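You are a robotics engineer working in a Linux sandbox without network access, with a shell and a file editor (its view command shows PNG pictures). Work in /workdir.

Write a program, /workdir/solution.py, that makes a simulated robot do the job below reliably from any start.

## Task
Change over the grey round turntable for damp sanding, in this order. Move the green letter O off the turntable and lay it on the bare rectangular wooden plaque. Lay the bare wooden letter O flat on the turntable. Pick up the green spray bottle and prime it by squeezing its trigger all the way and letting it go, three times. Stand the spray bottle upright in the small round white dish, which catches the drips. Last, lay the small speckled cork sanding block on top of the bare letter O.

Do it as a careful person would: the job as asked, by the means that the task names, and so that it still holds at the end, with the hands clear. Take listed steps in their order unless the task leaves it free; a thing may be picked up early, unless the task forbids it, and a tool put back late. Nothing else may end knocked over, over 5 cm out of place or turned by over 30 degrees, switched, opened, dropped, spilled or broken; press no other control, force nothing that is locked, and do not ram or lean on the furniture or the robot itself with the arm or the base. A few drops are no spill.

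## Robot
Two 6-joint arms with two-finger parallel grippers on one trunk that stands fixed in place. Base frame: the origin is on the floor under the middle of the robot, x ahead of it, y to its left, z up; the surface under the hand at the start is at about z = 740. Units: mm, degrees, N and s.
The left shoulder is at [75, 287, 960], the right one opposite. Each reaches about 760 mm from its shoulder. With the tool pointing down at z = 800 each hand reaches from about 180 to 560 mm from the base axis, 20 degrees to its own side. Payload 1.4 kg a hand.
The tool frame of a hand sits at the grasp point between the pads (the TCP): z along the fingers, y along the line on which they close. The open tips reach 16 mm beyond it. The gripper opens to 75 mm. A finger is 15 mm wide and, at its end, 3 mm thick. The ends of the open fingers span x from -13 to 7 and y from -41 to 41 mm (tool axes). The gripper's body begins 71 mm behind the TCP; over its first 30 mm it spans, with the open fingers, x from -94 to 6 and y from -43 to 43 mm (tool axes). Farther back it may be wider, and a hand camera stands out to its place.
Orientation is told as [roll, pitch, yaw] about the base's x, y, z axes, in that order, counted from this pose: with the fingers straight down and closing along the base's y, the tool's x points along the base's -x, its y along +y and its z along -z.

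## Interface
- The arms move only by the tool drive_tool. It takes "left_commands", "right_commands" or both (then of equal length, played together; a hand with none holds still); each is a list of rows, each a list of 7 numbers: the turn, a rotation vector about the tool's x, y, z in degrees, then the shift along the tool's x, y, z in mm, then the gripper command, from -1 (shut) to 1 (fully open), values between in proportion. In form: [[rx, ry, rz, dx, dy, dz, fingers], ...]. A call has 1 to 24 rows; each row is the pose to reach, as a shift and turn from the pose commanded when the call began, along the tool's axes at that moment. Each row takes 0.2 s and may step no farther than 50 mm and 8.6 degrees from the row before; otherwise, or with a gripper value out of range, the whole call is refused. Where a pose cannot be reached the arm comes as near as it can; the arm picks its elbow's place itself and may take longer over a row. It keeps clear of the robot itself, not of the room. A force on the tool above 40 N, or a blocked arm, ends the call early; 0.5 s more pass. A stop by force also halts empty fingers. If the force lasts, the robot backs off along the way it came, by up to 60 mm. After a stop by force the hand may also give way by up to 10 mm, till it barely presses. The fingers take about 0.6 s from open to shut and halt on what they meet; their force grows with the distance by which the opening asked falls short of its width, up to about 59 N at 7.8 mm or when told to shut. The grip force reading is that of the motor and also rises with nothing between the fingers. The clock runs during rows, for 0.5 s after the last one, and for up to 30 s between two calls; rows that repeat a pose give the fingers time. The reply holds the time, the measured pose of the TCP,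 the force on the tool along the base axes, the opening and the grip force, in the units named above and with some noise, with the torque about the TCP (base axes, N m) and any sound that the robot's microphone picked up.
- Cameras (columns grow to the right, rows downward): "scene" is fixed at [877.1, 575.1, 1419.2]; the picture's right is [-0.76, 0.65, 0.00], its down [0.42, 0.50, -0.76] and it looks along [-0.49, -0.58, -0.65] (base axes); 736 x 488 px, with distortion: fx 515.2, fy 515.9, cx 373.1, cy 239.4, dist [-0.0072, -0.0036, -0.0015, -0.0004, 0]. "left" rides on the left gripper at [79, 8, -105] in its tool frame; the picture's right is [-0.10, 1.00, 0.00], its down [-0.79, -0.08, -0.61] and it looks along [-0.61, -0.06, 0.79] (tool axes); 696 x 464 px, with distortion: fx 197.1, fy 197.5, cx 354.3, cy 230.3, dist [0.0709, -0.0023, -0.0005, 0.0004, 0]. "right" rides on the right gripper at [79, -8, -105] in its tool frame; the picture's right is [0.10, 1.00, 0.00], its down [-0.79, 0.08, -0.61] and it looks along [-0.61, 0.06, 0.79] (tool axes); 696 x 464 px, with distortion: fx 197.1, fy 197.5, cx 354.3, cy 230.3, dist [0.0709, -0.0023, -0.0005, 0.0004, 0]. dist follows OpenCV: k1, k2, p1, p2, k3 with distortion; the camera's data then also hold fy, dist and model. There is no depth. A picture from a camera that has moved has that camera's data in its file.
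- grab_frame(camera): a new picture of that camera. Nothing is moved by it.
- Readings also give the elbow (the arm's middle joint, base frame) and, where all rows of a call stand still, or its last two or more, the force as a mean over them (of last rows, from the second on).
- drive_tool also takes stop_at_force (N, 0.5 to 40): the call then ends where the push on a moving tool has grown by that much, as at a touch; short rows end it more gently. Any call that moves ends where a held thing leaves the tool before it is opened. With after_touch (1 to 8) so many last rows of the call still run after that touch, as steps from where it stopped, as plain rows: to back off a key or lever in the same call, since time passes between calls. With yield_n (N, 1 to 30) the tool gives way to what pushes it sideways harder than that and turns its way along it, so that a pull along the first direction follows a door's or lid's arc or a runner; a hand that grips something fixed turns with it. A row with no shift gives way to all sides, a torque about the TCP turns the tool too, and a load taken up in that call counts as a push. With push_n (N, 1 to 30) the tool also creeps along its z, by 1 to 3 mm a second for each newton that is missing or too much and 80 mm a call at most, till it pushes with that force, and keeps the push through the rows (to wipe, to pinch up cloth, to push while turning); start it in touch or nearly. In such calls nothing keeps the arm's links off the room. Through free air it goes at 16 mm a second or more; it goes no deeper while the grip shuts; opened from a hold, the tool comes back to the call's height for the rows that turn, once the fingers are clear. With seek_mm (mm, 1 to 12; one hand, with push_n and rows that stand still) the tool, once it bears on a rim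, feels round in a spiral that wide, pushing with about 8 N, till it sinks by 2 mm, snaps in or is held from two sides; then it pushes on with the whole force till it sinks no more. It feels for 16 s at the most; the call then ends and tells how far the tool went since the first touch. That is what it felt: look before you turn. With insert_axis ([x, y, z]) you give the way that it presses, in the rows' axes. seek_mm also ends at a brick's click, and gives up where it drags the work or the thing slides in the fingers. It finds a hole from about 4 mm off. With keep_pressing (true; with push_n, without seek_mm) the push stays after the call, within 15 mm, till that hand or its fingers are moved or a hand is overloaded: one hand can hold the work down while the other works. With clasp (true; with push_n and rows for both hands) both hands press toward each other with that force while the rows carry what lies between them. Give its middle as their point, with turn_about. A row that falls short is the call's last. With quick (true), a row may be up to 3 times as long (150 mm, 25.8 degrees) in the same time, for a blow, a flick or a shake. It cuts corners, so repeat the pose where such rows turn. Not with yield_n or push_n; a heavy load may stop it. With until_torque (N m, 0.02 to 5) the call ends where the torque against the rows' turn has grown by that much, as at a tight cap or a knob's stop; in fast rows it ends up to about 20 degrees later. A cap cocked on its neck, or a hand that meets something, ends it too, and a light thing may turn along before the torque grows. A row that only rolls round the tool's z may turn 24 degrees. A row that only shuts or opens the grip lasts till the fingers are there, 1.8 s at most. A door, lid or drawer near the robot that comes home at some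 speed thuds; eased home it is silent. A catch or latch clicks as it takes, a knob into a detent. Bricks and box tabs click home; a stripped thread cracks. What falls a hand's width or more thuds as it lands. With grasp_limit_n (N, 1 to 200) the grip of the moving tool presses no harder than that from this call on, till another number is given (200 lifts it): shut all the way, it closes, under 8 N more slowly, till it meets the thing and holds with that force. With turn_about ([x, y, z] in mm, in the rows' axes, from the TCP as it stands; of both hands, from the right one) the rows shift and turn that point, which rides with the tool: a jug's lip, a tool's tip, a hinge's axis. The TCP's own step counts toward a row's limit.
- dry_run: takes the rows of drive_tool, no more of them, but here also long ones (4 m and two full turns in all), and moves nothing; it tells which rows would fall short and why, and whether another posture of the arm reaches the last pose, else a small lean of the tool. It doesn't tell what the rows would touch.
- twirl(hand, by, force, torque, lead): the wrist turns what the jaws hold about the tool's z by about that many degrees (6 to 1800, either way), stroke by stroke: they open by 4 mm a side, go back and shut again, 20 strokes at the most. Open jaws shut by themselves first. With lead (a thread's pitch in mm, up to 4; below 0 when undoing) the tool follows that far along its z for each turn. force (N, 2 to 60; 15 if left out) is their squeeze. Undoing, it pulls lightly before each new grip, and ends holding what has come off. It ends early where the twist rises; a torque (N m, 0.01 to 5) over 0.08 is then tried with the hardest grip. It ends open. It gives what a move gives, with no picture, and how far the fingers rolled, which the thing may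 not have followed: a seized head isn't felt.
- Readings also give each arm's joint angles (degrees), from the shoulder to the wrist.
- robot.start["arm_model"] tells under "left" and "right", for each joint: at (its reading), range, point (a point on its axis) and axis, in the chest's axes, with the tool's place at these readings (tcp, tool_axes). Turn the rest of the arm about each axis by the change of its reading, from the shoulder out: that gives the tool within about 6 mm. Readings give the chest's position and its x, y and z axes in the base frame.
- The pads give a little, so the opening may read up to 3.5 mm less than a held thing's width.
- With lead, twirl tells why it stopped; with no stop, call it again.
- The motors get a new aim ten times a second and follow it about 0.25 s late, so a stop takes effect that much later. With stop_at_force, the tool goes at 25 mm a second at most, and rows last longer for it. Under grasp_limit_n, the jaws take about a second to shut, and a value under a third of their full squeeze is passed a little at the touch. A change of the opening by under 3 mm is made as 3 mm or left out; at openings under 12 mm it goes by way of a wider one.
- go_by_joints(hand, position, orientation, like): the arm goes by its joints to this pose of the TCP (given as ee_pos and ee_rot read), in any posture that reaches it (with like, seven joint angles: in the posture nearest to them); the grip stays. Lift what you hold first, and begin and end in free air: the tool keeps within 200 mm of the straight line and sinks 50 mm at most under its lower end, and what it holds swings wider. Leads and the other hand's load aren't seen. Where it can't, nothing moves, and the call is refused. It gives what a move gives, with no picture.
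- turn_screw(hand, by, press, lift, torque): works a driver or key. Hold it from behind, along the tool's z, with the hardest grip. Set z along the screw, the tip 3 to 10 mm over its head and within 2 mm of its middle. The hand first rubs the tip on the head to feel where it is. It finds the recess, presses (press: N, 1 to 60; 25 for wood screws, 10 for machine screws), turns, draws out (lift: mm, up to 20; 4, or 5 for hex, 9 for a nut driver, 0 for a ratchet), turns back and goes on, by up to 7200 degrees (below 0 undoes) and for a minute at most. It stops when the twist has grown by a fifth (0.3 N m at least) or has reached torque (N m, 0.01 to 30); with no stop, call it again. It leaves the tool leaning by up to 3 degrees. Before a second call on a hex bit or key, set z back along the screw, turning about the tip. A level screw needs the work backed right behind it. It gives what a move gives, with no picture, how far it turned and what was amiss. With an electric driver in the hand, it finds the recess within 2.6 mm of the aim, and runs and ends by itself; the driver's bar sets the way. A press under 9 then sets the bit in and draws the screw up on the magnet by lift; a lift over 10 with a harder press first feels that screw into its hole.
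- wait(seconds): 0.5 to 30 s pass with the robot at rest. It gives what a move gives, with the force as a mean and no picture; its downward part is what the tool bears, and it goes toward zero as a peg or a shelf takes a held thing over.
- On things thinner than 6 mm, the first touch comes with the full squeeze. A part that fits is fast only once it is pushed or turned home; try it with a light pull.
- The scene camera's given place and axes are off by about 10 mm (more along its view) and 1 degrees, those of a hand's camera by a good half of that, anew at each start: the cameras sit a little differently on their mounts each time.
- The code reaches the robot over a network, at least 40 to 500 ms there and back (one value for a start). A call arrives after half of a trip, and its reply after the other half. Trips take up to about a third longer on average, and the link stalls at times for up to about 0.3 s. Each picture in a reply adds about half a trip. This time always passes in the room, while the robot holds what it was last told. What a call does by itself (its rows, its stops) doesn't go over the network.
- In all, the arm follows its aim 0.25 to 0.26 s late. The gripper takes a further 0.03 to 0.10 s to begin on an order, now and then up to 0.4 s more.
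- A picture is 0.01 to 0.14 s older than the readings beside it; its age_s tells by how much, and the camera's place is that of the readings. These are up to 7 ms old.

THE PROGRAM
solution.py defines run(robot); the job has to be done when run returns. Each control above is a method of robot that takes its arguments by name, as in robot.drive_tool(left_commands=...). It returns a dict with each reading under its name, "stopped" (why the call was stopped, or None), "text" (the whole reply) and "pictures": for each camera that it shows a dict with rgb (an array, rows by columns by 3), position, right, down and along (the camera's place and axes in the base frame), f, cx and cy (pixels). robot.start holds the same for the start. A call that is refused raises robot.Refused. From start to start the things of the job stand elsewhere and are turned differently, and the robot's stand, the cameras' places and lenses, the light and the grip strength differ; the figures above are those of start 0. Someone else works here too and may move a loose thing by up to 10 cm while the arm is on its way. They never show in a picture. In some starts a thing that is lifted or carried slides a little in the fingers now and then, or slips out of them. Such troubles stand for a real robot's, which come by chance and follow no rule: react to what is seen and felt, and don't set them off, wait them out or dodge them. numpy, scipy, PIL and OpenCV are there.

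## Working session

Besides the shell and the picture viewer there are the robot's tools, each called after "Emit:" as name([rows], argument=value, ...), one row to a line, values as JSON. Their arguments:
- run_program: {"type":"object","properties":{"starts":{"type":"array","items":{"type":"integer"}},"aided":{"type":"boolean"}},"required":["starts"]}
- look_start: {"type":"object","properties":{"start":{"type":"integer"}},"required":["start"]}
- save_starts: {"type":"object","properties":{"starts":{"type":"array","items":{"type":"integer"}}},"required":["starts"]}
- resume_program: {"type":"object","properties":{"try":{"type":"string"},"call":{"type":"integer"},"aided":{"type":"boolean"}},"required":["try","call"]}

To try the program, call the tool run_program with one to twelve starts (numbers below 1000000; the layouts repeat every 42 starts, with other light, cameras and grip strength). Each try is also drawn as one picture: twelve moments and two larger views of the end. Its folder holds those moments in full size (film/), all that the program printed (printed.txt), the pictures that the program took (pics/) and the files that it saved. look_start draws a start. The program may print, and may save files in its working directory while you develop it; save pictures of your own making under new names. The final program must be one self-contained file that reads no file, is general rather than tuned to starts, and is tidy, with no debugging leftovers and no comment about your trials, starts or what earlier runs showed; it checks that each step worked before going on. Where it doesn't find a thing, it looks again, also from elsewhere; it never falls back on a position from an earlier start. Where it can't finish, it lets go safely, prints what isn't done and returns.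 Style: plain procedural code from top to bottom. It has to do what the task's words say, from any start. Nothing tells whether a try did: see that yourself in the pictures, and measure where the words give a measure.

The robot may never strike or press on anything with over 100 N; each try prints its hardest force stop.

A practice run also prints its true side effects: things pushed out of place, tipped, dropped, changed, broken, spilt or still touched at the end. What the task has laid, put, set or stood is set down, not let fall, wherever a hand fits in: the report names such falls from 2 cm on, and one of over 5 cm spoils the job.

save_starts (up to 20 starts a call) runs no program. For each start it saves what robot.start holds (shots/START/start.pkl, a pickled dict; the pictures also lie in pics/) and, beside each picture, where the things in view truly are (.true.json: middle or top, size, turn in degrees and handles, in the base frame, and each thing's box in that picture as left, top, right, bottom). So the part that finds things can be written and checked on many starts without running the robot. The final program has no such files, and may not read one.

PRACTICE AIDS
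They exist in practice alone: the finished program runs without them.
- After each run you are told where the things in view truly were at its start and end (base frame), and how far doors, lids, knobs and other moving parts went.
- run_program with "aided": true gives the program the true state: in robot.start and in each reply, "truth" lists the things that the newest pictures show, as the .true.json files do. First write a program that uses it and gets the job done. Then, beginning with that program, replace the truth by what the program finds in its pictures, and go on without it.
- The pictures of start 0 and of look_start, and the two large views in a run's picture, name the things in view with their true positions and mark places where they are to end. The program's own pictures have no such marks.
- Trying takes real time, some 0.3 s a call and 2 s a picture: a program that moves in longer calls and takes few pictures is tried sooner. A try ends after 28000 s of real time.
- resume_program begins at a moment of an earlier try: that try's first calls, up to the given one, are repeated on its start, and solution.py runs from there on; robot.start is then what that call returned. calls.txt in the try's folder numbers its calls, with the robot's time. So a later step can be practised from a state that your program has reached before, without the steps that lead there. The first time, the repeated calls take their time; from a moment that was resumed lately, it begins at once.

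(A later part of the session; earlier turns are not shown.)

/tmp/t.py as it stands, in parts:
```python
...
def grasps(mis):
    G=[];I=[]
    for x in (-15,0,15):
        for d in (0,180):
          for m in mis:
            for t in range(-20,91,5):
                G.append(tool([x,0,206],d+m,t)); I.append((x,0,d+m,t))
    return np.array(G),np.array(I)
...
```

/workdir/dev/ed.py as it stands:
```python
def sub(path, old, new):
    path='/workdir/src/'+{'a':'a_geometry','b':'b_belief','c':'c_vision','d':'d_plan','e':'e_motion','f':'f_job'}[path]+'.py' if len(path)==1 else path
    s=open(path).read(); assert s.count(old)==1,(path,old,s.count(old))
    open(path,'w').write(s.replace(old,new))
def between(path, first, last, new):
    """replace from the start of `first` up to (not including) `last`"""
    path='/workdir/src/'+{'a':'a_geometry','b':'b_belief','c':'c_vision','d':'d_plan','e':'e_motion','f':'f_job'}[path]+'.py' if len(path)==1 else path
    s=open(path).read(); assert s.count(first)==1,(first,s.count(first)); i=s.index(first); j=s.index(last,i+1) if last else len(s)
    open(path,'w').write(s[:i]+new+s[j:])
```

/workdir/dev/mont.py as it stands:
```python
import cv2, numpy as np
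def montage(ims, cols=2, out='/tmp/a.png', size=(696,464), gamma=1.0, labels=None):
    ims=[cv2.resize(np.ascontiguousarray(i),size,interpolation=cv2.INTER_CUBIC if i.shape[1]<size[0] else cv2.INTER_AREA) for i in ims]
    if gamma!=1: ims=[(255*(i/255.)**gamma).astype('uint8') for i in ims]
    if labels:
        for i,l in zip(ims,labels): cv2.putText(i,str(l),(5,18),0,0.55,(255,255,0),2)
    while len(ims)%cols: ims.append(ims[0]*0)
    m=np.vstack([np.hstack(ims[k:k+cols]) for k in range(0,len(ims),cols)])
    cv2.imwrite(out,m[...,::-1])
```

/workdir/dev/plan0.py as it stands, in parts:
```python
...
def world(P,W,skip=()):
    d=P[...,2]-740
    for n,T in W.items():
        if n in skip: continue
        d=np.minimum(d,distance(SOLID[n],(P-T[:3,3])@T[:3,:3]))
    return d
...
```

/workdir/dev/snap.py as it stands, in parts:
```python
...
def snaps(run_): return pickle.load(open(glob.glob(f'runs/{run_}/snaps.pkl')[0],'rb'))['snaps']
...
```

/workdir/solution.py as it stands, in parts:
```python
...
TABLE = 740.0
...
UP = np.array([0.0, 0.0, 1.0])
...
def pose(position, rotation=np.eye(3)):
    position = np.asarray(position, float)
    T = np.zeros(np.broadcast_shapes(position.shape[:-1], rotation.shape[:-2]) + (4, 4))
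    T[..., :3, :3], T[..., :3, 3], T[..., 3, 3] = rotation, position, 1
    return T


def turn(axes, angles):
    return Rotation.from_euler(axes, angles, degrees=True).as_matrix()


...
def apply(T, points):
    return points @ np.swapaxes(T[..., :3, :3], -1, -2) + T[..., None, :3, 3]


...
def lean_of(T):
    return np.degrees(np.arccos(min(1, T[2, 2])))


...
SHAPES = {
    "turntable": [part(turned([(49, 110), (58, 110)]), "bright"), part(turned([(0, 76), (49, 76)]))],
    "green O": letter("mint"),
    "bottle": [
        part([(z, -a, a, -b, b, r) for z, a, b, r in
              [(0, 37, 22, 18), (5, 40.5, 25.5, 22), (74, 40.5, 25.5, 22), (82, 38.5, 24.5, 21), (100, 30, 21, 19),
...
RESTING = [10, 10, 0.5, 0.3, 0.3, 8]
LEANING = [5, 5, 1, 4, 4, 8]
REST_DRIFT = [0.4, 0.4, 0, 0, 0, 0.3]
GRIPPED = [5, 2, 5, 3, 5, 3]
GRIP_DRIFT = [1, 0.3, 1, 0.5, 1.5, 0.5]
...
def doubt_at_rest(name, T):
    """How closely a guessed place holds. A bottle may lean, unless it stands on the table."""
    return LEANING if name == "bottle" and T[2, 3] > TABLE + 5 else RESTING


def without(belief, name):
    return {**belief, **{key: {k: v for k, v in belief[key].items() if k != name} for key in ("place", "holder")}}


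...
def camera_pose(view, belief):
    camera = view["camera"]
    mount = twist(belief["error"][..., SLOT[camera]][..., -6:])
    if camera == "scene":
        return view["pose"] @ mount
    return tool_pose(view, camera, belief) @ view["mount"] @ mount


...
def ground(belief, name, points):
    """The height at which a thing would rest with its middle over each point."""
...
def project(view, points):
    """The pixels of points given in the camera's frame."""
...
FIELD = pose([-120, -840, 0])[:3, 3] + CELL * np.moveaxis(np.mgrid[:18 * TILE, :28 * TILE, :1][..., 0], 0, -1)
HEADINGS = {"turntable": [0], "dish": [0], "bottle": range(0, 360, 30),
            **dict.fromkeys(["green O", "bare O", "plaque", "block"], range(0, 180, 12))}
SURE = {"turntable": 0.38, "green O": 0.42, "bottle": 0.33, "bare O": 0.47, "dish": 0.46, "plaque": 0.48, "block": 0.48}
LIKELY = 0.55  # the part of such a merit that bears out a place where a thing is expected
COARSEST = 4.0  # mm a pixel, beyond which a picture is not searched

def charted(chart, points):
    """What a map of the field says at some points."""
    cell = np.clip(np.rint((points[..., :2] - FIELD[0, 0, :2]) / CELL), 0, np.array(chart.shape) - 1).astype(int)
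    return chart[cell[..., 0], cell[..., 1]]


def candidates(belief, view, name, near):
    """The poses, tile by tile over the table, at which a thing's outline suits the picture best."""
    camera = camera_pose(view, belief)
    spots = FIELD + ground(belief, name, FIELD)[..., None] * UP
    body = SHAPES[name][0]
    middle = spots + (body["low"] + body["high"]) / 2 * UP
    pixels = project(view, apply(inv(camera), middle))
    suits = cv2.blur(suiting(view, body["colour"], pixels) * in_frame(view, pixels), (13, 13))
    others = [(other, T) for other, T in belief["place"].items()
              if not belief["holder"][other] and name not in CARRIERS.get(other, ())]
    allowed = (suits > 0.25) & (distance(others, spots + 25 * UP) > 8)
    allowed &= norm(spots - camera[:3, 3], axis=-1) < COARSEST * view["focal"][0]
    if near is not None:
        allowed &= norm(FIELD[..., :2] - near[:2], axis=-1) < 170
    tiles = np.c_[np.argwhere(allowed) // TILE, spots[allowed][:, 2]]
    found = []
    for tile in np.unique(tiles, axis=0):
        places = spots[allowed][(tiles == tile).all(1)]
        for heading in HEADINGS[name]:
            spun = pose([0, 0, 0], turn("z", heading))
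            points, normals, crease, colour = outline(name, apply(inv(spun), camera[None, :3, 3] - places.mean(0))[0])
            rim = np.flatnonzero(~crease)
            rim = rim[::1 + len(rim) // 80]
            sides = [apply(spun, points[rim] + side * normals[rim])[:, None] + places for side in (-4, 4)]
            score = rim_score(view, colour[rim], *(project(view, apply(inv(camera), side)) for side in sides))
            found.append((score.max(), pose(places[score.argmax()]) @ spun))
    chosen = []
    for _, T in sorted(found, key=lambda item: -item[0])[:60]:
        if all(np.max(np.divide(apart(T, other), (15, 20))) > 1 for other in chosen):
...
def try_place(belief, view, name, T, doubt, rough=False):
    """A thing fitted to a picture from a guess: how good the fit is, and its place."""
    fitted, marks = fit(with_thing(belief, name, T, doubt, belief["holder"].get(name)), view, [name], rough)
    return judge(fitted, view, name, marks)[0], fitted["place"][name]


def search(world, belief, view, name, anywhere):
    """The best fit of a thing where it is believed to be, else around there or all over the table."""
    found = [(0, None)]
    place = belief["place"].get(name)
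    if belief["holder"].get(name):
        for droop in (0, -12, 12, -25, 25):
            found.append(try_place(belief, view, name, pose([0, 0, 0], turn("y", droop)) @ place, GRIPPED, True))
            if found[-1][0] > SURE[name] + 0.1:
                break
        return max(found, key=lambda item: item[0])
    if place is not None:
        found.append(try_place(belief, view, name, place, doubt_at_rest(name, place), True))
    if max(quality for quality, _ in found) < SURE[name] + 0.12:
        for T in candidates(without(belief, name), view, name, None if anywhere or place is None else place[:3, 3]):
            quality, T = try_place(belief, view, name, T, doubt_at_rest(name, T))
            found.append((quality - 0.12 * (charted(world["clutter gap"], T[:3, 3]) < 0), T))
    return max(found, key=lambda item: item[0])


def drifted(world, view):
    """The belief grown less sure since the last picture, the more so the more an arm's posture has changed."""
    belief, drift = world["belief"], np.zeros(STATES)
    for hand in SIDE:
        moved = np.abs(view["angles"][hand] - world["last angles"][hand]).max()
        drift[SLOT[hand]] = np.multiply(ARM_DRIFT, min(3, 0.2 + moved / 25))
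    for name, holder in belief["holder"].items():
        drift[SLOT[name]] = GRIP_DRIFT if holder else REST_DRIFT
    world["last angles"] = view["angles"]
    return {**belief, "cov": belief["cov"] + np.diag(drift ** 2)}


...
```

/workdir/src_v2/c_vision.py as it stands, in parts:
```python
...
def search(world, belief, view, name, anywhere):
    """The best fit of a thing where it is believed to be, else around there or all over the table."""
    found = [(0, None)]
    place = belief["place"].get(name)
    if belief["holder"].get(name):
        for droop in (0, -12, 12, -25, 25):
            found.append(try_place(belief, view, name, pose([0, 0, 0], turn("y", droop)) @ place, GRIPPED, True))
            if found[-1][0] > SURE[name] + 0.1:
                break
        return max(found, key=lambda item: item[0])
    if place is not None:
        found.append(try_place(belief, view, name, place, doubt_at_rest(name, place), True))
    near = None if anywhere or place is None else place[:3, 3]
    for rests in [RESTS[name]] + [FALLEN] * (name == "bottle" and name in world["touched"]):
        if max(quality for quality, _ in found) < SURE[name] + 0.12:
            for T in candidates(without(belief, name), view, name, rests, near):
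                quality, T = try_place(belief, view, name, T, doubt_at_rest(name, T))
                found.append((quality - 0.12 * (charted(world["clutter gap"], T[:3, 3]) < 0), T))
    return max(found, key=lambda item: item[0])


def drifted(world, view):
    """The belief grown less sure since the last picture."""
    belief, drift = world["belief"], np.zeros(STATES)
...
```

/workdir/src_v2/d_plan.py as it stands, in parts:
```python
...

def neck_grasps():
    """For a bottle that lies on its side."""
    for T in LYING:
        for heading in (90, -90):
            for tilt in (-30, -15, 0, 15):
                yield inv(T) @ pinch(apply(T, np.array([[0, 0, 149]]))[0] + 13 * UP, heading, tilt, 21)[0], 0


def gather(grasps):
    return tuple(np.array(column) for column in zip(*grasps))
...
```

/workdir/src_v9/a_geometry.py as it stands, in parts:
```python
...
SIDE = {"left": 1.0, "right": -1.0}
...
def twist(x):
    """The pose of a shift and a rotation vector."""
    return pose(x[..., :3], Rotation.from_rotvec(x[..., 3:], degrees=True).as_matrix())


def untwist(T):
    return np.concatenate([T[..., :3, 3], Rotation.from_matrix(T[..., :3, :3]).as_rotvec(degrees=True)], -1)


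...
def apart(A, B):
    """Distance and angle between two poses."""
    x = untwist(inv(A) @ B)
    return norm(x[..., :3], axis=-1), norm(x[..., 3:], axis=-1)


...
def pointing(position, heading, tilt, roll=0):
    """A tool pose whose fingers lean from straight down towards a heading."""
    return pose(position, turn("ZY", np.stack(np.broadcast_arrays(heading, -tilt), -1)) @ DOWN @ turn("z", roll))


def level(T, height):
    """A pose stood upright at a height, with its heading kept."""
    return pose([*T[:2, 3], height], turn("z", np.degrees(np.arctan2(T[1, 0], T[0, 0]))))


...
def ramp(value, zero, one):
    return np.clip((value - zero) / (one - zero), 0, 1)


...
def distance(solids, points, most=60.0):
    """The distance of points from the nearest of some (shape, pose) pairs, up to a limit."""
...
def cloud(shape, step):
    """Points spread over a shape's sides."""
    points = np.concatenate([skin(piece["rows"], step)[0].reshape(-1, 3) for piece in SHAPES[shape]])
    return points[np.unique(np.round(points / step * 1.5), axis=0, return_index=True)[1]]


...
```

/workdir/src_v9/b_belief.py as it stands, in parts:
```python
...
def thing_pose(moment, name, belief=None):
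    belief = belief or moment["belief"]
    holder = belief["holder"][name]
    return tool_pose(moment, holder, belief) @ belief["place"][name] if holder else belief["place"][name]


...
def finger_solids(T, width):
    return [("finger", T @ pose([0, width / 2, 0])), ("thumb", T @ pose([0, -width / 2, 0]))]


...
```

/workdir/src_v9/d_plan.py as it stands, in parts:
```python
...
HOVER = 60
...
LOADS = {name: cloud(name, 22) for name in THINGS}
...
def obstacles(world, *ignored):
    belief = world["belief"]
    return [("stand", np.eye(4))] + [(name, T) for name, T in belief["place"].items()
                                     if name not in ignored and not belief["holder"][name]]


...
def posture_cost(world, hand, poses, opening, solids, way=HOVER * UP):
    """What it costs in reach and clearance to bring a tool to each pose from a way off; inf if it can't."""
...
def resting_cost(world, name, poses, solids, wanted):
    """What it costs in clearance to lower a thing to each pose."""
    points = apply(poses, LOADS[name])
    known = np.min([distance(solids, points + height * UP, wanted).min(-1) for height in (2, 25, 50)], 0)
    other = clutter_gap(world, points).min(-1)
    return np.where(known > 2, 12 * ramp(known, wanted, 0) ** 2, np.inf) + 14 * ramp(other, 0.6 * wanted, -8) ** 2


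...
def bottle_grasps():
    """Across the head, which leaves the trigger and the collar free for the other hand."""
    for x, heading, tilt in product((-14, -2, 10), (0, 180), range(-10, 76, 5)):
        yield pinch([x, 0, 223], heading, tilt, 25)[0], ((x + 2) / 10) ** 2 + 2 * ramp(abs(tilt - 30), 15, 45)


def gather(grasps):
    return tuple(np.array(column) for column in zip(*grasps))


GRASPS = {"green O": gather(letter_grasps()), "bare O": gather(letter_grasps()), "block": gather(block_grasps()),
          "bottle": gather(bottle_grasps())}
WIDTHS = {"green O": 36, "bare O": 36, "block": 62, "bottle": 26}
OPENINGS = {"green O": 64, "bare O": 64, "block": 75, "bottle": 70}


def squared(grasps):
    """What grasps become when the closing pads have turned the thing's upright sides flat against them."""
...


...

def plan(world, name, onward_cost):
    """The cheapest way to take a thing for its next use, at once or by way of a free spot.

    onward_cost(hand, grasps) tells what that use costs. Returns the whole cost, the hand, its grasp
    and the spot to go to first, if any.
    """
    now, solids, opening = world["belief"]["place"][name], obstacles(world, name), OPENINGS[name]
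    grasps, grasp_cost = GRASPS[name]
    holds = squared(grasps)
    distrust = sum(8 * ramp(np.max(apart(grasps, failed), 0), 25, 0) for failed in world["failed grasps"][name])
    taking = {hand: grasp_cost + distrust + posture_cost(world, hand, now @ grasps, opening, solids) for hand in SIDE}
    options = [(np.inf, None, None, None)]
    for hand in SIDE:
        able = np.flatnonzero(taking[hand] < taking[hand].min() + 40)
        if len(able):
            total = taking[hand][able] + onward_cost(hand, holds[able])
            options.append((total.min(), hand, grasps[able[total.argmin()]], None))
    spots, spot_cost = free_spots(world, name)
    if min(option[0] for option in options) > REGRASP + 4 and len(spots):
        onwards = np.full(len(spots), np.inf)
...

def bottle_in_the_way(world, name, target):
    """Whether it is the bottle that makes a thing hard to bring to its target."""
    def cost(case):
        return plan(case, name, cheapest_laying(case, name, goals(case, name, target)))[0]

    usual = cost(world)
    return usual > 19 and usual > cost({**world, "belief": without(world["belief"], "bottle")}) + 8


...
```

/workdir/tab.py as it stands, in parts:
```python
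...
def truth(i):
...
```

View /workdir/dev/w/m.png

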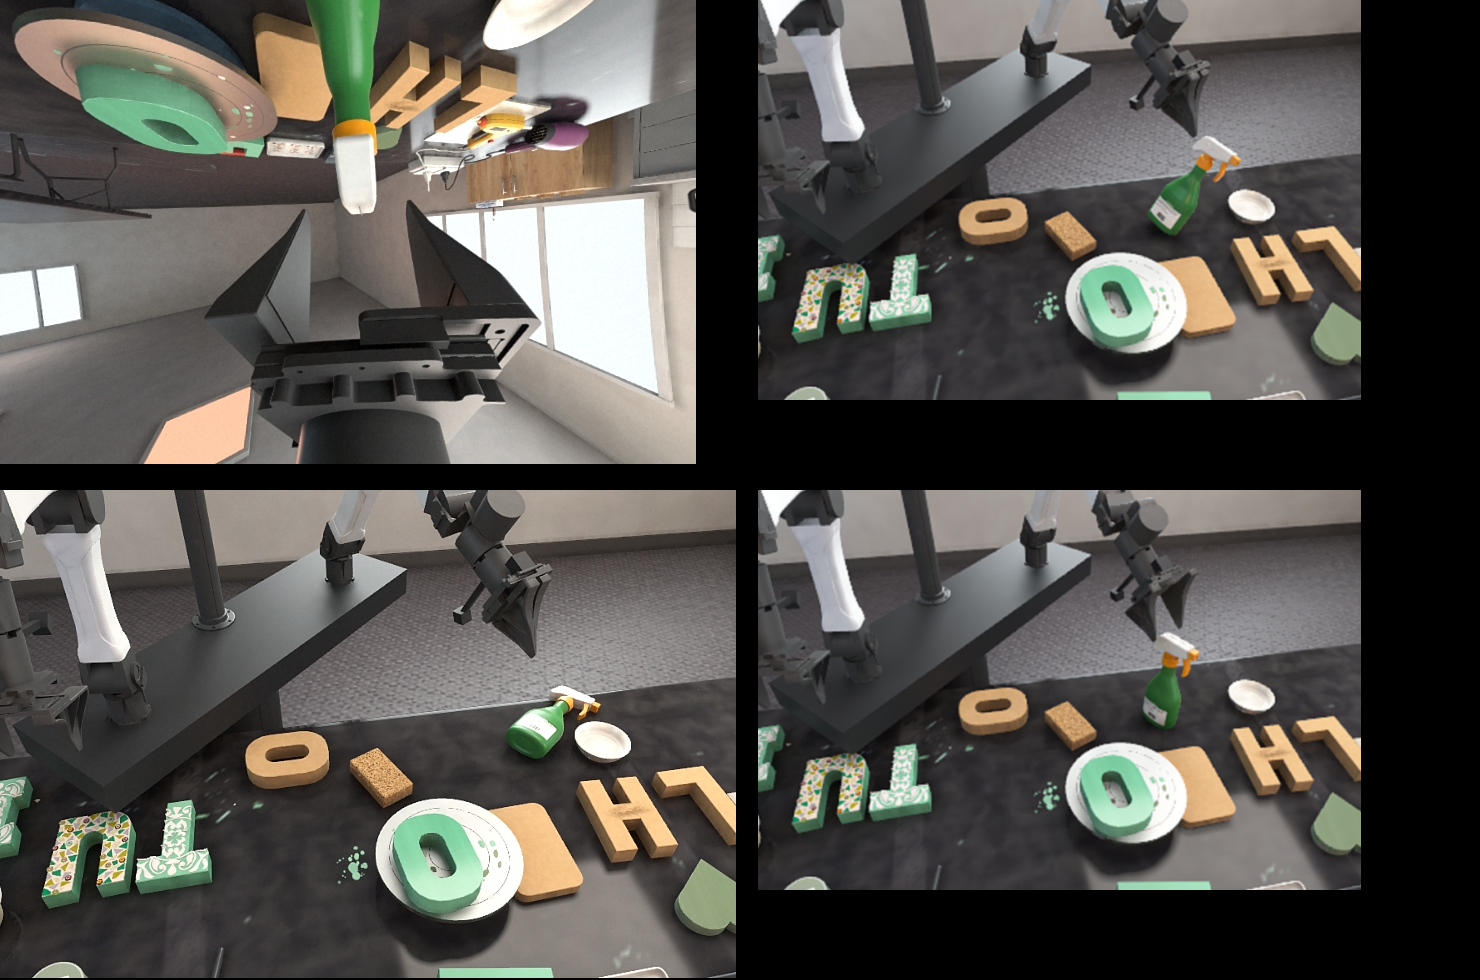

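```bash
cd /workdir; wc -l src/*; diff -rq src src_v9; cat dev/ed.py dev/snap.py dev/lg.sh; nproc; cat runs/056_start3061/pics/063_scene.json | head -c 900; python -c "import scipy; print(scipy.__version__)"
```

```text
  273 src/a_geometry.py
  128 src/b_belief.py
  423 src/c_vision.py
  316 src/d_plan.py
  414 src/e_motion.py
  357 src/f_job.py
 1911 total
def sub(path, old, new):
    path='/workdir/src/'+{'a':'a_geometry','b':'b_belief','c':'c_vision','d':'d_plan','e':'e_motion','f':'f_job'}[path]+'.py' if len(path)==1 else path
    s=open(path).read(); assert s.count(old)==1,(path,old,s.count(old))
    open(path,'w').write(s.replace(old,new))
def between(path, first, last, new):
    """replace from the start of `first` up to (not including) `last`"""
    path='/workdir/src/'+{'a':'a_geometry','b':'b_belief','c':'c_vision','d':'d_plan','e':'e_motion','f':'f_job'}[path]+'.py' if len(path)==1 else path
    s=open(path).read(); assert s.count(first)==1,(first,s.count(first)); i=s.index(first); j=s.index(last,i+1) if last else len(s)
    open(path,'w').write(s[:i]+new+s[j:])
import sys; sys.path.insert(0,'dev')
from load import *
def snaps(run_): return pickle.load(open(glob.glob(f'runs/{run_}/snaps.pkl')[0],'rb'))['snaps']
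def unpack(s):
    pic={**s['pic'],'rgb':cv2.imdecode(s['pic']['rgb'],1)}; import copy
    w=copy.deepcopy(s['world']); v=prepare(w,s['camera'],pic)
    return w,v,pic['rgb']
if __name__=='__main__':
    S=snaps(sys.argv[1]); ims=[]; ks=[int(k) for k in sys.argv[2:]]
    for k in ks:
        w,v,rgb=unpack(S[k]); ims.append(draw(w,S[k]['after'],v,rgb,THINGS+['finger','thumb']))
    montage(ims,2 if len(ims)<5 else 3,size=(900,600) if len(ims)<5 else (660,440),labels=ks)
#!/bin/sh
# usage: lg.sh run from to [all]
f=$(ls /workdir/runs/$1/log.txt)
awk -v a=${2:-0} -v b=${3:-9999} '$1>=a && $1<=b' $f | { if [ -n "$4" ]; then grep -v '< route'; else grep -v -e '< route' -e '< lift' -e '< glide' -e '< locate' -e '< get_clear' | awk '$3!="drive" || /stopped|sound/'; fi; } | sed -e 's/  */ /g' -e "s/'//g" -e 's/ [0-9]\.[0-9]s$//' -e 's/\[ /[/g' | cut -c1-${W:-170}
2
{"position": [846.6, -717.7, 1533.1], "right": [0.823, 0.568, 0.0], "down": [0.3745, -0.5427, -0.7518], "along": [-0.4271, 0.6188, -0.6594], "f": 596.6, "cx": 373.1, "cy": 239.4, "fy": 597.4, "dist": [-0.0072, -0.0036, -0.0015, -0.0004, 0], "model": "radial", "age_s": 0.039}1.16.1
```

```bash
cd /workdir; cat dev/load.py; cat > dev/p1.py <<'E'
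import sys; sys.path.insert(0,'/workdir/dev')
from ed import *
sub('b','''LEANING = [5, 5, 1, 4, 4, 8]
''','''LEANING = [5, 5, 1, 4, 4, 8]
TOPPLED = [8, 8, 3, 6, 6, 8]
''')
sub('b','''    return LEANING if name == "bottle" and T[2, 3] > TABLE + 5 else RESTING
''','''    if name != "bottle" or T[2, 3] < TABLE + 5:
        return RESTING
    return TOPPLED if lean_of(T) > 45 else LEANING
''')
between('c','HEADINGS = {"turntable"','SURE = {','''HEADINGS = {"turntable": [0], "dish": [0], "bottle": range(0, 360, 30),
            **dict.fromkeys(["green O", "bare O", "plaque", "block"], range(0, 180, 12))}
STANCES = {name: pose([0, 0, 0], turn("z", headings)) for name, headings in HEADINGS.items()}
FALLEN = pose([0, 0, 24], turn("xz", list(product((90, -90), range(0, 360, 10))))) @ pose([0, 0, -80])
''')
between('c','def candidates(','    pixels = project(view, apply(inv(camera), middle))','''def candidates(belief, view, name, stances, near):
    """The poses, tile by tile over the table, at which a thing's outline in one of some stances suits a picture."""
    camera = camera_pose(view, belief)
    spots = FIELD + ground(belief, name, FIELD)[..., None] * UP
    body = SHAPES[name][0]
    middle = spots + apply(stances[0], (body["low"] + body["high"])[None] / 2) * UP
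''')
sub('c','''norm(FIELD[..., :2] - near[:2], axis=-1) < 170
''','''norm(FIELD[..., :2] - near[:2], axis=-1) < 170 + norm(stances[0, :3, 3])
''')
sub('c','''        for heading in HEADINGS[name]:
            spun = pose([0, 0, 0], turn("z", heading))
''','''        for spun in stances:
''')
between('c','''    if max(quality for quality, _ in found) < SURE[name] + 0.12:''','def drifted(','''    near = None if anywhere or place is None else place[:3, 3]
    may_be_down = name == "bottle" and bool(world["touched"])
    for stances, enough in [(STANCES[name], SURE[name] + 0.12)] + [(FALLEN, SURE[name])] * may_be_down:
        if max(quality for quality, _ in found) < enough:
            for T in candidates(without(belief, name), view, name, stances, near):
                quality, T = try_place(belief, view, name, T, doubt_at_rest(name, T))
                found.append((quality - 0.12 * (charted(world["clutter gap"], T[:3, 3]) < 0), T))
    return max(found, key=lambda item: item[0])


''')
E
python dev/p1.py; mkdir -p dev/b; cat src/[a-f]_*.py > dev/b/solution.py; cd dev/b; python -c "import solution; print(solution.FALLEN[[0,9,36]].round(1))"
```

```text
import sys,pickle,time,glob,os; sys.path.insert(0,'dev'); sys.path.insert(0,'.')
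exec(compile(''.join(open(f).read() for f in sorted(glob.glob('/workdir/src/[a-f]_*.py'))),'all','exec'))
from tab import truth, ids
from mont import montage
np.set_printoptions(precision=1,suppress=True,linewidth=200)
NAMES={'green O':'ring letter','bare O':'bare oh letter','plaque':'bare plaque','block':'sanding block','dish':'mixing dish','turntable':'banding wheel top','bottle':'water mister'}
def true_poses(things):
    d={t['name']:t for t in things}; out={}
    for k,n in NAMES.items():
        if n not in d: continue
        t=d[n]; c=t.get('centre',t.get('top'))
        out[k]=pose([c[0],c[1],t['foot_top_z'][0] if 'foot_top_z' in t else 740],turn('z',t['yaw']))
    if 'bottle' in out: out['bottle']=out['bottle']@pose([8.7,0,0])
    return out
def rpose(r,hand): return pose(r[hand+'_ee_pos'],turn('xyz',r[hand+'_ee_rot'])@DOWN)
def mkworld(s):
    import types
    return first_world(types.SimpleNamespace(start=s))
def perr(name,T,U):
    d=T[:3,3]-U[:3,3]; a=untwist(inv(U)@T)[5]; p={'bottle':360}.get(name,180)
    return norm(d), 0 if name in('dish','turntable') else (a+p/2)%p-p/2
def draw(w,b,v,rgb,names,zoom=2):
    im=cv2.resize(rgb,None,fx=zoom,fy=zoom,interpolation=cv2.INTER_CUBIC)
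    e=expected_edges(b,v,names)
    if e:
      for p,c in zip(e['pixel'],e['crease']): cv2.circle(im,tuple(int(x) for x in np.round(((p+.5)*zoom-.5)*16)),14,(0,0,255) if c else (255,0,0),-1,cv2.LINE_AA,4)
    return im
[[[  1.   0.   0.   0.]
  [  0.   0.  -1.  80.]
  [  0.   1.   0.  24.]
  [  0.   0.   0.   1.]]

 [[  0.  -0.   1. -80.]
  [  1.   0.  -0.   0.]
  [  0.   1.   0.  24.]
  [  0.   0.   0.   1.]]

 [[  1.   0.   0.   0.]
  [  0.   0.   1. -80.]
  [  0.  -1.   0.  24.]
  [  0.   0.   0.   1.]]]
```

```bash
cd /workdir; cat > dev/t50.py <<'E'
import sys; sys.path.insert(0,'dev')
from load import *
def hand_points(w): return np.concatenate([apply(T, cloud(shape, 3)) for shape, T in finger_solids(np.eye(4), w)+[("palm", np.eye(4)),("camera",np.eye(4))]])
P={w:hand_points(w) for w in (32,52)}
for askew in (0,15,30):
  for roll in (0,180):
    print('askew',askew,'roll',roll)
    for h in (146,152,158,164):
        row=''
        for tilt in range(30,136,15):
            T=pointing([0,0,h],90+askew,tilt,roll)@pose([4,0,-2])
            row+=' %3d:%4.1f/%4.1f'%(tilt,*[distance([('bottle',np.eye(4))],apply(T,P[w])).min() for w in (32,52)])
        print(h,row)
E
python dev/t50.py
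```

```text
askew 0 roll 0
146   30:-12.6/-12.4  45:-12.7/-12.7  60:-8.1/-8.1  75: 0.8/-0.4  90: 1.0/ 7.3 105: 2.4/ 7.7 120: 3.1/ 8.1 135:-1.0/-1.0
152   30:-12.6/-12.6  45:-13.0/-12.7  60:-9.2/-9.2  75:-0.7/-2.7  90: 0.6/ 4.3 105: 0.5/ 7.5 120: 0.6/ 7.6 135:-7.0/-7.0
158   30:-12.6/-12.6  45:-13.0/-13.0  60:-10.3/-10.2  75:-2.9/-5.0  90: 0.6/ 0.2 105: 0.5/ 5.8 120: 0.5/ 7.1 135:-12.3/-12.3
164   30:-12.2/-11.9  45:-13.0/-13.0  60:-12.3/-10.8  75:-5.1/-7.3  90:-0.5/-3.3 105: 0.5/ 1.1 120: 0.5/ 4.7 135:-14.9/-14.9
askew 0 roll 180
146   30:-2.2/-2.2  45: 1.3/ 4.7  60: 2.1/ 6.2  75: 3.1/ 6.8  90: 2.3/ 7.3 105:-2.1/ 4.8 120:-14.8/-14.7 135:-20.8/-20.8
152   30:-4.6/-4.6  45: 0.9/ 1.3  60: 0.9/ 6.3  75: 0.8/ 6.9  90: 0.6/ 7.3 105: 0.5/ 7.5 120:-14.7/-14.7 135:-24.1/-24.1
158   30:-6.7/-6.7  45:-1.0/-1.0  60: 0.7/ 3.6  75: 0.7/ 7.1  90: 0.6/ 7.3 105: 0.5/ 7.1 120:-14.7/-14.7 135:-24.8/-24.8
164   30:-8.8/-8.7  45:-3.2/-4.9  60: 0.6/-0.7  75: 0.6/ 3.2  90: 0.6/ 7.0 105: 0.5/ 4.7 120:-14.7/-14.7 135:-24.8/-24.8
askew 15 roll 0
146   30:-12.8/-12.8  45:-12.9/-12.7  60:-12.9/-9.6  75:-4.4/-4.9  90: 1.0/ 2.3 105: 2.4/ 9.1 120: 3.1/ 9.5 135:-1.0/-1.0
152   30:-12.8/-12.8  45:-12.9/-12.6  60:-12.9/-9.8  75:-6.4/-6.4  90: 0.6/-0.9 105: 0.5/ 7.1 120: 0.6/ 8.5 135:-7.0/-7.0
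158   30:-12.8/-12.6  45:-13.0/-12.6  60:-12.9/-10.0  75:-8.0/-8.6  90:-2.0/-3.4 105: 0.5/ 2.5 120: 0.5/ 7.7 135:-13.0/-13.0
164   30:-12.8/-12.9  45:-13.0/-12.6  60:-13.0/-10.1  75:-11.2/-9.5  90:-4.6/-5.8 105: 0.5/-1.9 120: 0.5/ 3.3 135:-17.6/-17.6
askew 15 roll 180
146   30:-6.9/-6.3  45: 0.4/ 0.4  60: 2.1/ 7.7  75: 3.1/ 8.0  90: 2.2/ 8.6 105:-3.3/ 3.2 120:-19.4/-19.4 135:-23.0/-23.0
152   30:-9.0/-7.1  45:-2.9/-3.4  60: 0.9/ 4.2  75: 0.8/ 8.1  90: 0.6/ 8.6 105:-0.3/ 6.0 120:-19.4/-19.4 135:-25.4/-25.4
158   30:-10.6/-8.3  45:-5.3/-5.3  60:-0.4/-0.7  75: 0.7/ 6.5  90: 0.6/ 8.6 105: 0.5/ 8.3 120:-19.4/-19.4 135:-25.5/-25.5
164   30:-12.8/-9.4  45:-8.2/-7.9  60:-3.7/-3.7  75: 0.6/ 1.1  90: 0.6/ 7.0 105: 0.5/ 6.2 120:-19.4/-19.4 135:-25.5/-25.5
askew 30 roll 0
146   30:-12.6/-11.1  45:-12.9/-7.5  60:-12.8/-7.3  75:-8.3/-5.8  90:-2.0/-1.1 105: 2.4/ 8.8 120: 3.2/11.1 135:-3.2/-3.2
152   30:-13.0/-11.7  45:-12.9/-7.1  60:-12.9/-7.6  75:-10.1/-6.8  90:-4.7/-2.7 105: 0.5/ 3.5 120: 0.6/ 8.0 135:-7.0/-7.0
158   30:-12.9/-12.1  45:-13.0/-8.0  60:-12.9/-7.9  75:-12.0/-8.2  90:-6.8/-4.9 105:-1.3/-0.8 120: 0.5/ 7.1 135:-13.0/-13.0
164   30:-12.9/-12.5  45:-13.0/-8.0  60:-12.9/-8.0  75:-12.8/-8.7  90:-8.7/-7.3 105:-3.6/-3.4 120: 0.5/ 1.8 135:-19.0/-19.0
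askew 30 roll 180
146   30:-10.0/-6.3  45:-3.9/-1.7  60: 2.1/ 6.1  75: 3.1/ 8.1  90: 2.3/ 8.7 105:-4.2/ 2.2 120:-23.0/-23.0 135:-24.8/-24.8
152   30:-12.0/-7.3  45:-5.6/-3.5  60: 0.8/ 1.2  75: 0.8/ 7.8  90: 0.6/ 8.8 105:-1.3/ 4.5 120:-23.0/-23.0 135:-25.1/-25.1
158   30:-12.9/-7.5  45:-7.9/-5.4  60:-2.4/-2.1  75: 0.7/ 4.9  90: 0.6/ 8.9 105: 0.5/ 5.0 120:-23.0/-23.0 135:-25.4/-25.4
164   30:-12.9/-8.0  45:-11.0/-7.8  60:-6.2/-5.1  75:-0.4/-0.3  90: 0.6/ 7.0 105: 0.5/ 5.0 120:-23.0/-23.0 135:-25.4/-25.4
```

```bash
cd /workdir; cat > dev/p2.py <<'E'
import sys; sys.path.insert(0,'/workdir/dev')
from ed import *
sub('d','''def gather(grasps):''','''def neck_grasps():
    """Across the neck of a fallen bottle from a broad side, in the ways that keep clear of its head and shoulder."""
    for side, askew, (tilt, roll) in product((90, -90), (-24, -12, 0, 12, 24), ((50, 180), (63, 180), (76, 180),
                                                                                (90, 180), (96, 0), (108, 0))):
        if abs(askew) < 20 or tilt not in (50, 96):
            yield pointing([0, 0, 148], side + askew, tilt, roll) @ pose([4, 0, -2]), (askew / 12) ** 2


def gather(grasps):''')
sub('d','''          "bottle": gather(bottle_grasps())}
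''','''          "bottle": gather(bottle_grasps()), "neck": gather(neck_grasps())}
''')
sub('d','''"block": 75, "bottle": 70}
''','''"block": 75, "bottle": 70, "neck": 52}
''')
sub('d','''def plan(world, name, onward_cost):''','''def distrust(world, name, grasps):
    """What grasps cost for being like those that have failed."""
    return sum(8 * ramp(np.max(apart(grasps, failed), 0), 25, 0) for failed in world["failed grasps"][name])


def plan(world, name, onward_cost):''')
sub('d','''    holds = squared(grasps)
    distrust = sum(8 * ramp(np.max(apart(grasps, failed), 0), 25, 0) for failed in world["failed grasps"][name])
    taking = {hand: grasp_cost + distrust + posture_cost(world, hand, now @ grasps, opening, solids) for hand in SIDE}
''','''    holds, gripping = squared(grasps), grasp_cost + distrust(world, name, grasps)
    taking = {hand: gripping + posture_cost(world, hand, now @ grasps, opening, solids) for hand in SIDE}
''')
sub('d','''def bottle_in_the_way(''','''def risings(world):
    """The ways to raise the fallen bottle while its foot slides on the table: its poses along each, and the cost."""
    now, solids = thing_pose(world, "bottle"), obstacles(world, "bottle")
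    upright = pose([0, 0, 0], Rotation.align_vectors(UP, now[:3, 2])[0].as_matrix() @ now[:3, :3])
    x, y, spin = np.array(list(product(range(-150, 151, 50), range(-150, 151, 50), range(-100, 101, 25)))).T
    ends = pose(now[:3, 3] + np.c_[x, y, 0 * x], turn("z", spin)) @ upright
    steps = np.linspace(0, 1, 9)[1:, None, None] * untwist(inv(now) @ ends)
    ways = now @ twist(steps.reshape(-1, 6)).reshape(8, -1, 4, 4)
    ways[..., 2, 3] += TABLE - apply(ways, LOADS["bottle"])[..., 2].min(-1)
    cost = resting_cost(world, "bottle", ways[1:], solids, 15).max(0) + np.hypot(x, y) / 20 + np.abs(spin) / 25
    cost += 20 * ramp(charted(world["off table"], ends[:, :3, 3]), -35, max(20, charted(world["off table"], now[:3, 3])))
    return ways, cost


def plan_rising(world):
    """The cheapest way to stand the fallen bottle up by its neck: the cost, the hand, its grasp, the bottle's poses."""
    now, solids, opening = thing_pose(world, "bottle"), obstacles(world, "bottle"), OPENINGS["neck"]
    (grasps, grasp_cost), (ways, way_cost) = GRASPS["neck"], risings(world)
    options = []
    for hand in SIDE:
        taking = grasp_cost + distrust(world, "bottle", grasps) + posture_cost(world, hand, now @ grasps, opening, solids)
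        able = np.argsort(taking)[:12]
        tools = ways @ grasps[able, None, None]
        total = taking[able, None] + way_cost
        total += posture_cost(world, hand, tools[:, -1], opening, solids, -HOVER * tools[:, -1, :, :3, 2])
        grasp, way = np.unravel_index(np.argsort(total, None)[:300], total.shape)
        total = total[grasp, way] + posture_cost(world, hand, tools[grasp, :-1, way], 26, solids, 0 * UP).max(1)
        best = total.argmin()
        options.append((total[best], hand, grasps[able[grasp[best]]], ways[:, way[best]]))
    return min(options, key=lambda option: option[0])


def bottle_in_the_way(''')
E
python dev/p2.py; ls runs/052_start2036 runs/040_start2021; cat > dev/t51.py <<'E'
import sys; sys.path.insert(0,'dev')
from load import *
import copy
rng=np.random.default_rng(int(sys.argv[1]))
fs=sorted(glob.glob('runs/05[0-2]*/snaps.pkl'))+sorted(glob.glob('runs/04[0-3]*/snaps.pkl'))
ok=0;n=0
for f in fs[int(sys.argv[1])::2][:25]:
    D=pickle.load(open(f,'rb')); S=D['snaps']
    s=next((s for s in S if s['world']['touched']),None)
    if s is None: continue
    w=copy.deepcopy(s['world']); w.update(D['maps']); w['belief']['holder']={k:None for k in w['belief']['holder']}
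    if any(s['world']['belief']['holder'].values()): continue
    B=w['belief']['place']['bottle']
    for side in (90,-90):
        T=pose([0,0,24])@level(B,TABLE)@pose([*rng.normal(0,10,1),-np.sign(side)*rng.uniform(25,70),0],turn('z',rng.normal(0,20)))@pose([0,0,0],turn('x',side))
        w['belief']['place']['bottle']=T
        g=distance(obstacles(w,'bottle'),apply(T,LOADS['bottle'])).min()
        if g<0: print(f[5:20],side,'on something'); continue
        t=time.time(); c,h,gr,way=plan_rising(w)
        z=gr[:3,2]
        print(f[5:20],side,'foot',T[:2,3].round(),'head %.0f'%np.degrees(np.arctan2(T[1,2],T[0,2])),'gap %.0f'%g,'cost %.1f'%c,h,'tilt %.0f'%np.degrees(np.arccos(-z[2])),'shift',(way[-1,:2,3]-T[:2,3]).round(),'%.1fs'%(time.time()-t))
E
python dev/t51.py 0 > dev/w/o0 2>&1 & python dev/t51.py 1 > dev/w/o1 2>&1; wait; cat dev/w/o0 dev/w/o1
```

```text
runs/040_start2021:
calls.txt
film
film.png
log.txt
pics
printed.txt
snaps.pkl
solution.py

runs/052_start2036:
calls.txt
film
film.png
log.txt
pics
printed.txt
snaps.pkl
solution.py
050_start138/sn 90 on something
050_start138/sn -90 foot [272. 427.] head 97 gap 34 cost inf left tilt 108 shift [-150. -150.] 0.2s
043_start2028/s 90 foot [271. 297.] head -85 gap 12 cost 41.6 right tilt 50 shift [  50. -100.] 0.2s
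043_start2028/s -90 foot [258. 404.] head 97 gap 53 cost inf left tilt 108 shift [-150. -150.] 0.1s
```

```bash
cd /workdir; python - <<'E'
s=open('dev/t51.py').read()
s=s.replace("s=next((s for s in S if s['world']['touched']),None)","s=next((S[k-1] for k,s in enumerate(S) if 'bottle' in s['world']['touched']),None)")
s=s.replace("+sorted(glob.glob('runs/04[0-3]*/snaps.pkl'))","+sorted(glob.glob('runs/04[0-3]*/snaps.pkl'))+sorted(glob.glob('runs/03[4-7]*/snaps.pkl'))").replace("[:25]","[:30]")
open('dev/t51.py','w').write(s)
E
python dev/t51.py 0 > dev/w/o0 2>&1 & python dev/t51.py 1 > dev/w/o1 2>&1; wait; cat dev/w/o0 dev/w/o1 | grep -v "on something"; cat dev/w/o0 dev/w/o1 | grep -c "on something"
```

```text
050_start138/sn 90 foot [271. 328.] head -78 gap 33 cost 22.4 right tilt 50 shift [  50. -150.] 0.1s
050_start138/sn -90 foot [273. 427.] head 96 gap 32 cost inf left tilt 108 shift [-150. -150.] 0.1s
050_start63/sna 90 foot [332. 603.] head 82 gap 47 cost inf left tilt 108 shift [-150. -150.] 0.1s
050_start63/sna -90 foot [370. 487.] head -83 gap 18 cost 8.5 left tilt 76 shift [-50.   0.] 0.1s
050_start79/sna -90 foot [575.  -4.] head -115 gap 4 cost inf left tilt 63 shift [-150. -150.] 0.1s
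052_start2037/s 90 foot [340. 586.] head 79 gap 47 cost 66.8 left tilt 96 shift [150. 150.] 0.1s
052_start2037/s -90 foot [364. 489.] head -82 gap 18 cost 8.5 left tilt 76 shift [-50.   0.] 0.1s
052_start2039/s -90 foot [343. 110.] head 155 gap 24 cost inf left tilt 90 shift [-150. -150.] 0.1s
052_start2041/s 90 foot [360. 126.] head 113 gap 60 cost 5.6 left tilt 50 shift [50.  0.] 0.1s
052_start2041/s -90 foot [354.   8.] head -52 gap 6 cost 19.0 right tilt 63 shift [50. -0.] 0.1s
052_start2043/s -90 foot [577.  88.] head 56 gap 39 cost inf left tilt 63 shift [-150. -150.] 0.1s
052_start2046/s 90 foot [469.  59.] head -145 gap 12 cost 2.1 left tilt 63 shift [-0. -0.] 0.2s
040_start1045/s 90 foot [609.  82.] head 82 gap 18 cost inf left tilt 63 shift [-150. -150.] 0.1s
040_start1047/s -90 foot [420. 299.] head -95 gap 30 cost 10.4 left tilt 76 shift [ 0. -0.] 0.2s
040_start1049/s 90 foot [139. 397.] head -157 gap 10 cost inf left tilt 63 shift [-150. -150.] 0.2s
040_start2017/s -90 foot [378.  87.] head -158 gap 31 cost 79.3 left tilt 90 shift [-150.   50.] 0.1s
040_start2019/s 90 foot [451. 238.] head 135 gap 60 cost 9.9 left tilt 50 shift [ 50. -50.] 0.1s
040_start2021/s 90 foot [484. 253.] head 159 gap 60 cost 8.4 left tilt 63 shift [ 50. -50.] 0.1s
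040_start2021/s -90 foot [583. 160.] head 2 gap 9 cost inf left tilt 63 shift [-150. -150.] 0.1s
041_start1037/s -90 foot [605.  96.] head 74 gap 13 cost inf left tilt 63 shift [-150. -150.] 0.1s
042_start118/sn 90 foot [445. 137.] head -107 gap 35 cost 11.0 right tilt 50 shift [   0. -150.] 0.1s
042_start118/sn -90 foot [479. 206.] head 68 gap 19 cost 27.7 left tilt 96 shift [ 150. -150.] 0.1s
042_start457/sn 90 foot [590.  88.] head 100 gap 60 cost 10.6 left tilt 96 shift [ 50. -50.] 0.1s
043_start2023/s 90 foot [355. 119.] head 126 gap 60 cost 13.5 left tilt 63 shift [ 50. -50.] 0.1s
043_start2025/s 90 foot [603. 199.] head 32 gap 1 cost inf left tilt 63 shift [-150. -150.] 0.1s
043_start2025/s -90 foot [513. 149.] head -124 gap 46 cost 5.5 left tilt 63 shift [ 0. -0.] 0.1s
043_start2027/s -90 foot [368. 106.] head 176 gap 2 cost inf left tilt 90 shift [-150. -150.] 0.1s
043_start2029/s 90 foot [448. 459.] head -89 gap 9 cost inf left tilt 63 shift [-150. -150.] 0.1s
043_start2031/s -90 foot [387. -90.] head 144 gap 2 cost 23.9 right tilt 96 shift [150. 150.] 0.1s
043_start2033/s 90 foot [461. 149.] head 10 gap 31 cost inf left tilt 108 shift [-150. -150.] 0.1s
034_start1010/s 90 foot [513. 197.] head 155 gap 60 cost 15.5 left tilt 63 shift [50.  0.] 0.1s
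034_start1013/s 90 foot [472. 239.] head 119 gap 60 cost 9.5 left tilt 76 shift [   0. -100.] 0.1s
050_start54/sna 90 foot [272. 299.] head -86 gap 47 cost 16.7 right tilt 50 shift [ 100. -150.] 0.1s
050_start54/sna -90 foot [261. 407.] head 96 gap 49 cost inf left tilt 108 shift [-150. -150.] 0.1s
050_start71/sna 90 foot [566.  36.] head -118 gap 12 cost inf left tilt 63 shift [-150. -150.] 0.1s
050_start71/sna -90 foot [632. 114.] head 66 gap 49 cost inf left tilt 63 shift [-150. -150.] 0.1s
050_start96/sna 90 foot [260. 305.] head -101 gap 28 cost 28.0 right tilt 50 shift [  50. -100.] 0.1s
050_start96/sna -90 foot [276. 396.] head 82 gap 12 cost inf left tilt 108 shift [-150. -150.] 0.1s
052_start2038/s -90 foot [352.  40.] head -141 gap 38 cost inf left tilt 90 shift [-150. -150.] 0.1s
052_start2040/s -90 foot [476. 122.] head 76 gap 13 cost 7.1 left tilt 76 shift [-0.  0.] 0.1s
052_start2042/s -90 foot [322. 466.] head 178 gap 10 cost inf left tilt 90 shift [-150. -150.] 0.1s
052_start2045/s -90 foot [630. 110.] head 42 gap 60 cost inf left tilt 63 shift [-150. -150.] 0.1s
040_start1046/s -90 foot [445. 117.] head 60 gap 41 cost 23.5 left tilt 76 shift [  0. -50.] 0.1s
040_start2016/s 90 foot [547. 137.] head 27 gap 27 cost inf left tilt 63 shift [-150. -150.] 0.1s
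040_start2016/s -90 foot [493.  44.] head -126 gap 31 cost 5.0 right tilt 50 shift [ 0. -0.] 0.2s
040_start2018/s 90 foot [529. 225.] head 137 gap 60 cost 10.7 left tilt 50 shift [ -50. -100.] 0.1s
040_start2020/s 90 foot [510. 217.] head 70 gap 60 cost 32.6 left tilt 96 shift [150. -50.] 0.2s
040_start2022/s 90 foot [399.  69.] head -17 gap 2 cost inf left tilt 63 shift [-150. -150.] 0.1s
040_start2022/s -90 foot [297.  67.] head -174 gap 8 cost inf left tilt 63 shift [-150. -150.] 0.2s
042_start121/sn 90 foot [611. 115.] head 97 gap 52 cost 7.4 left tilt 96 shift [50.  0.] 0.1s
042_start71/sna -90 foot [626. 102.] head 68 gap 47 cost inf left tilt 63 shift [-150. -150.] 0.1s
043_start2024/s 90 foot [302. -16.] head -54 gap 58 cost 10.2 right tilt 63 shift [50.  0.] 0.1s
043_start2024/s -90 foot [235.  43.] head 154 gap 12 cost inf left tilt 63 shift [-150. -150.] 0.2s
043_start2026/s -90 foot [469. 242.] head 75 gap 60 cost 35.5 left tilt 76 shift [  50. -100.] 0.1s
043_start2028/s 90 foot [269. 337.] head -113 gap 24 cost 28.6 left tilt 76 shift [  50. -100.] 0.1s
043_start2028/s -90 foot [285. 396.] head 88 gap 16 cost inf left tilt 108 shift [-150. -150.] 0.1s
043_start2030/s -90 foot [504. 226.] head -168 gap 60 cost 9.5 left tilt 50 shift [   0. -100.] 0.1s
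043_start2034/s -90 foot [548. 117.] head 26 gap 11 cost inf left tilt 63 shift [-150. -150.] 0.1s
034_start1009/s -90 foot [372.  99.] head -170 gap 24 cost inf left tilt 90 shift [-150. -150.] 0.1s
034_start1011/s 90 foot [447. 239.] head 129 gap 60 cost 8.1 left tilt 76 shift [ 50. -50.] 0.1s
034_start1014/s -90 foot [288.  58.] head -154 gap 20 cost inf left tilt 63 shift [-150. -150.] 0.2s
59
```

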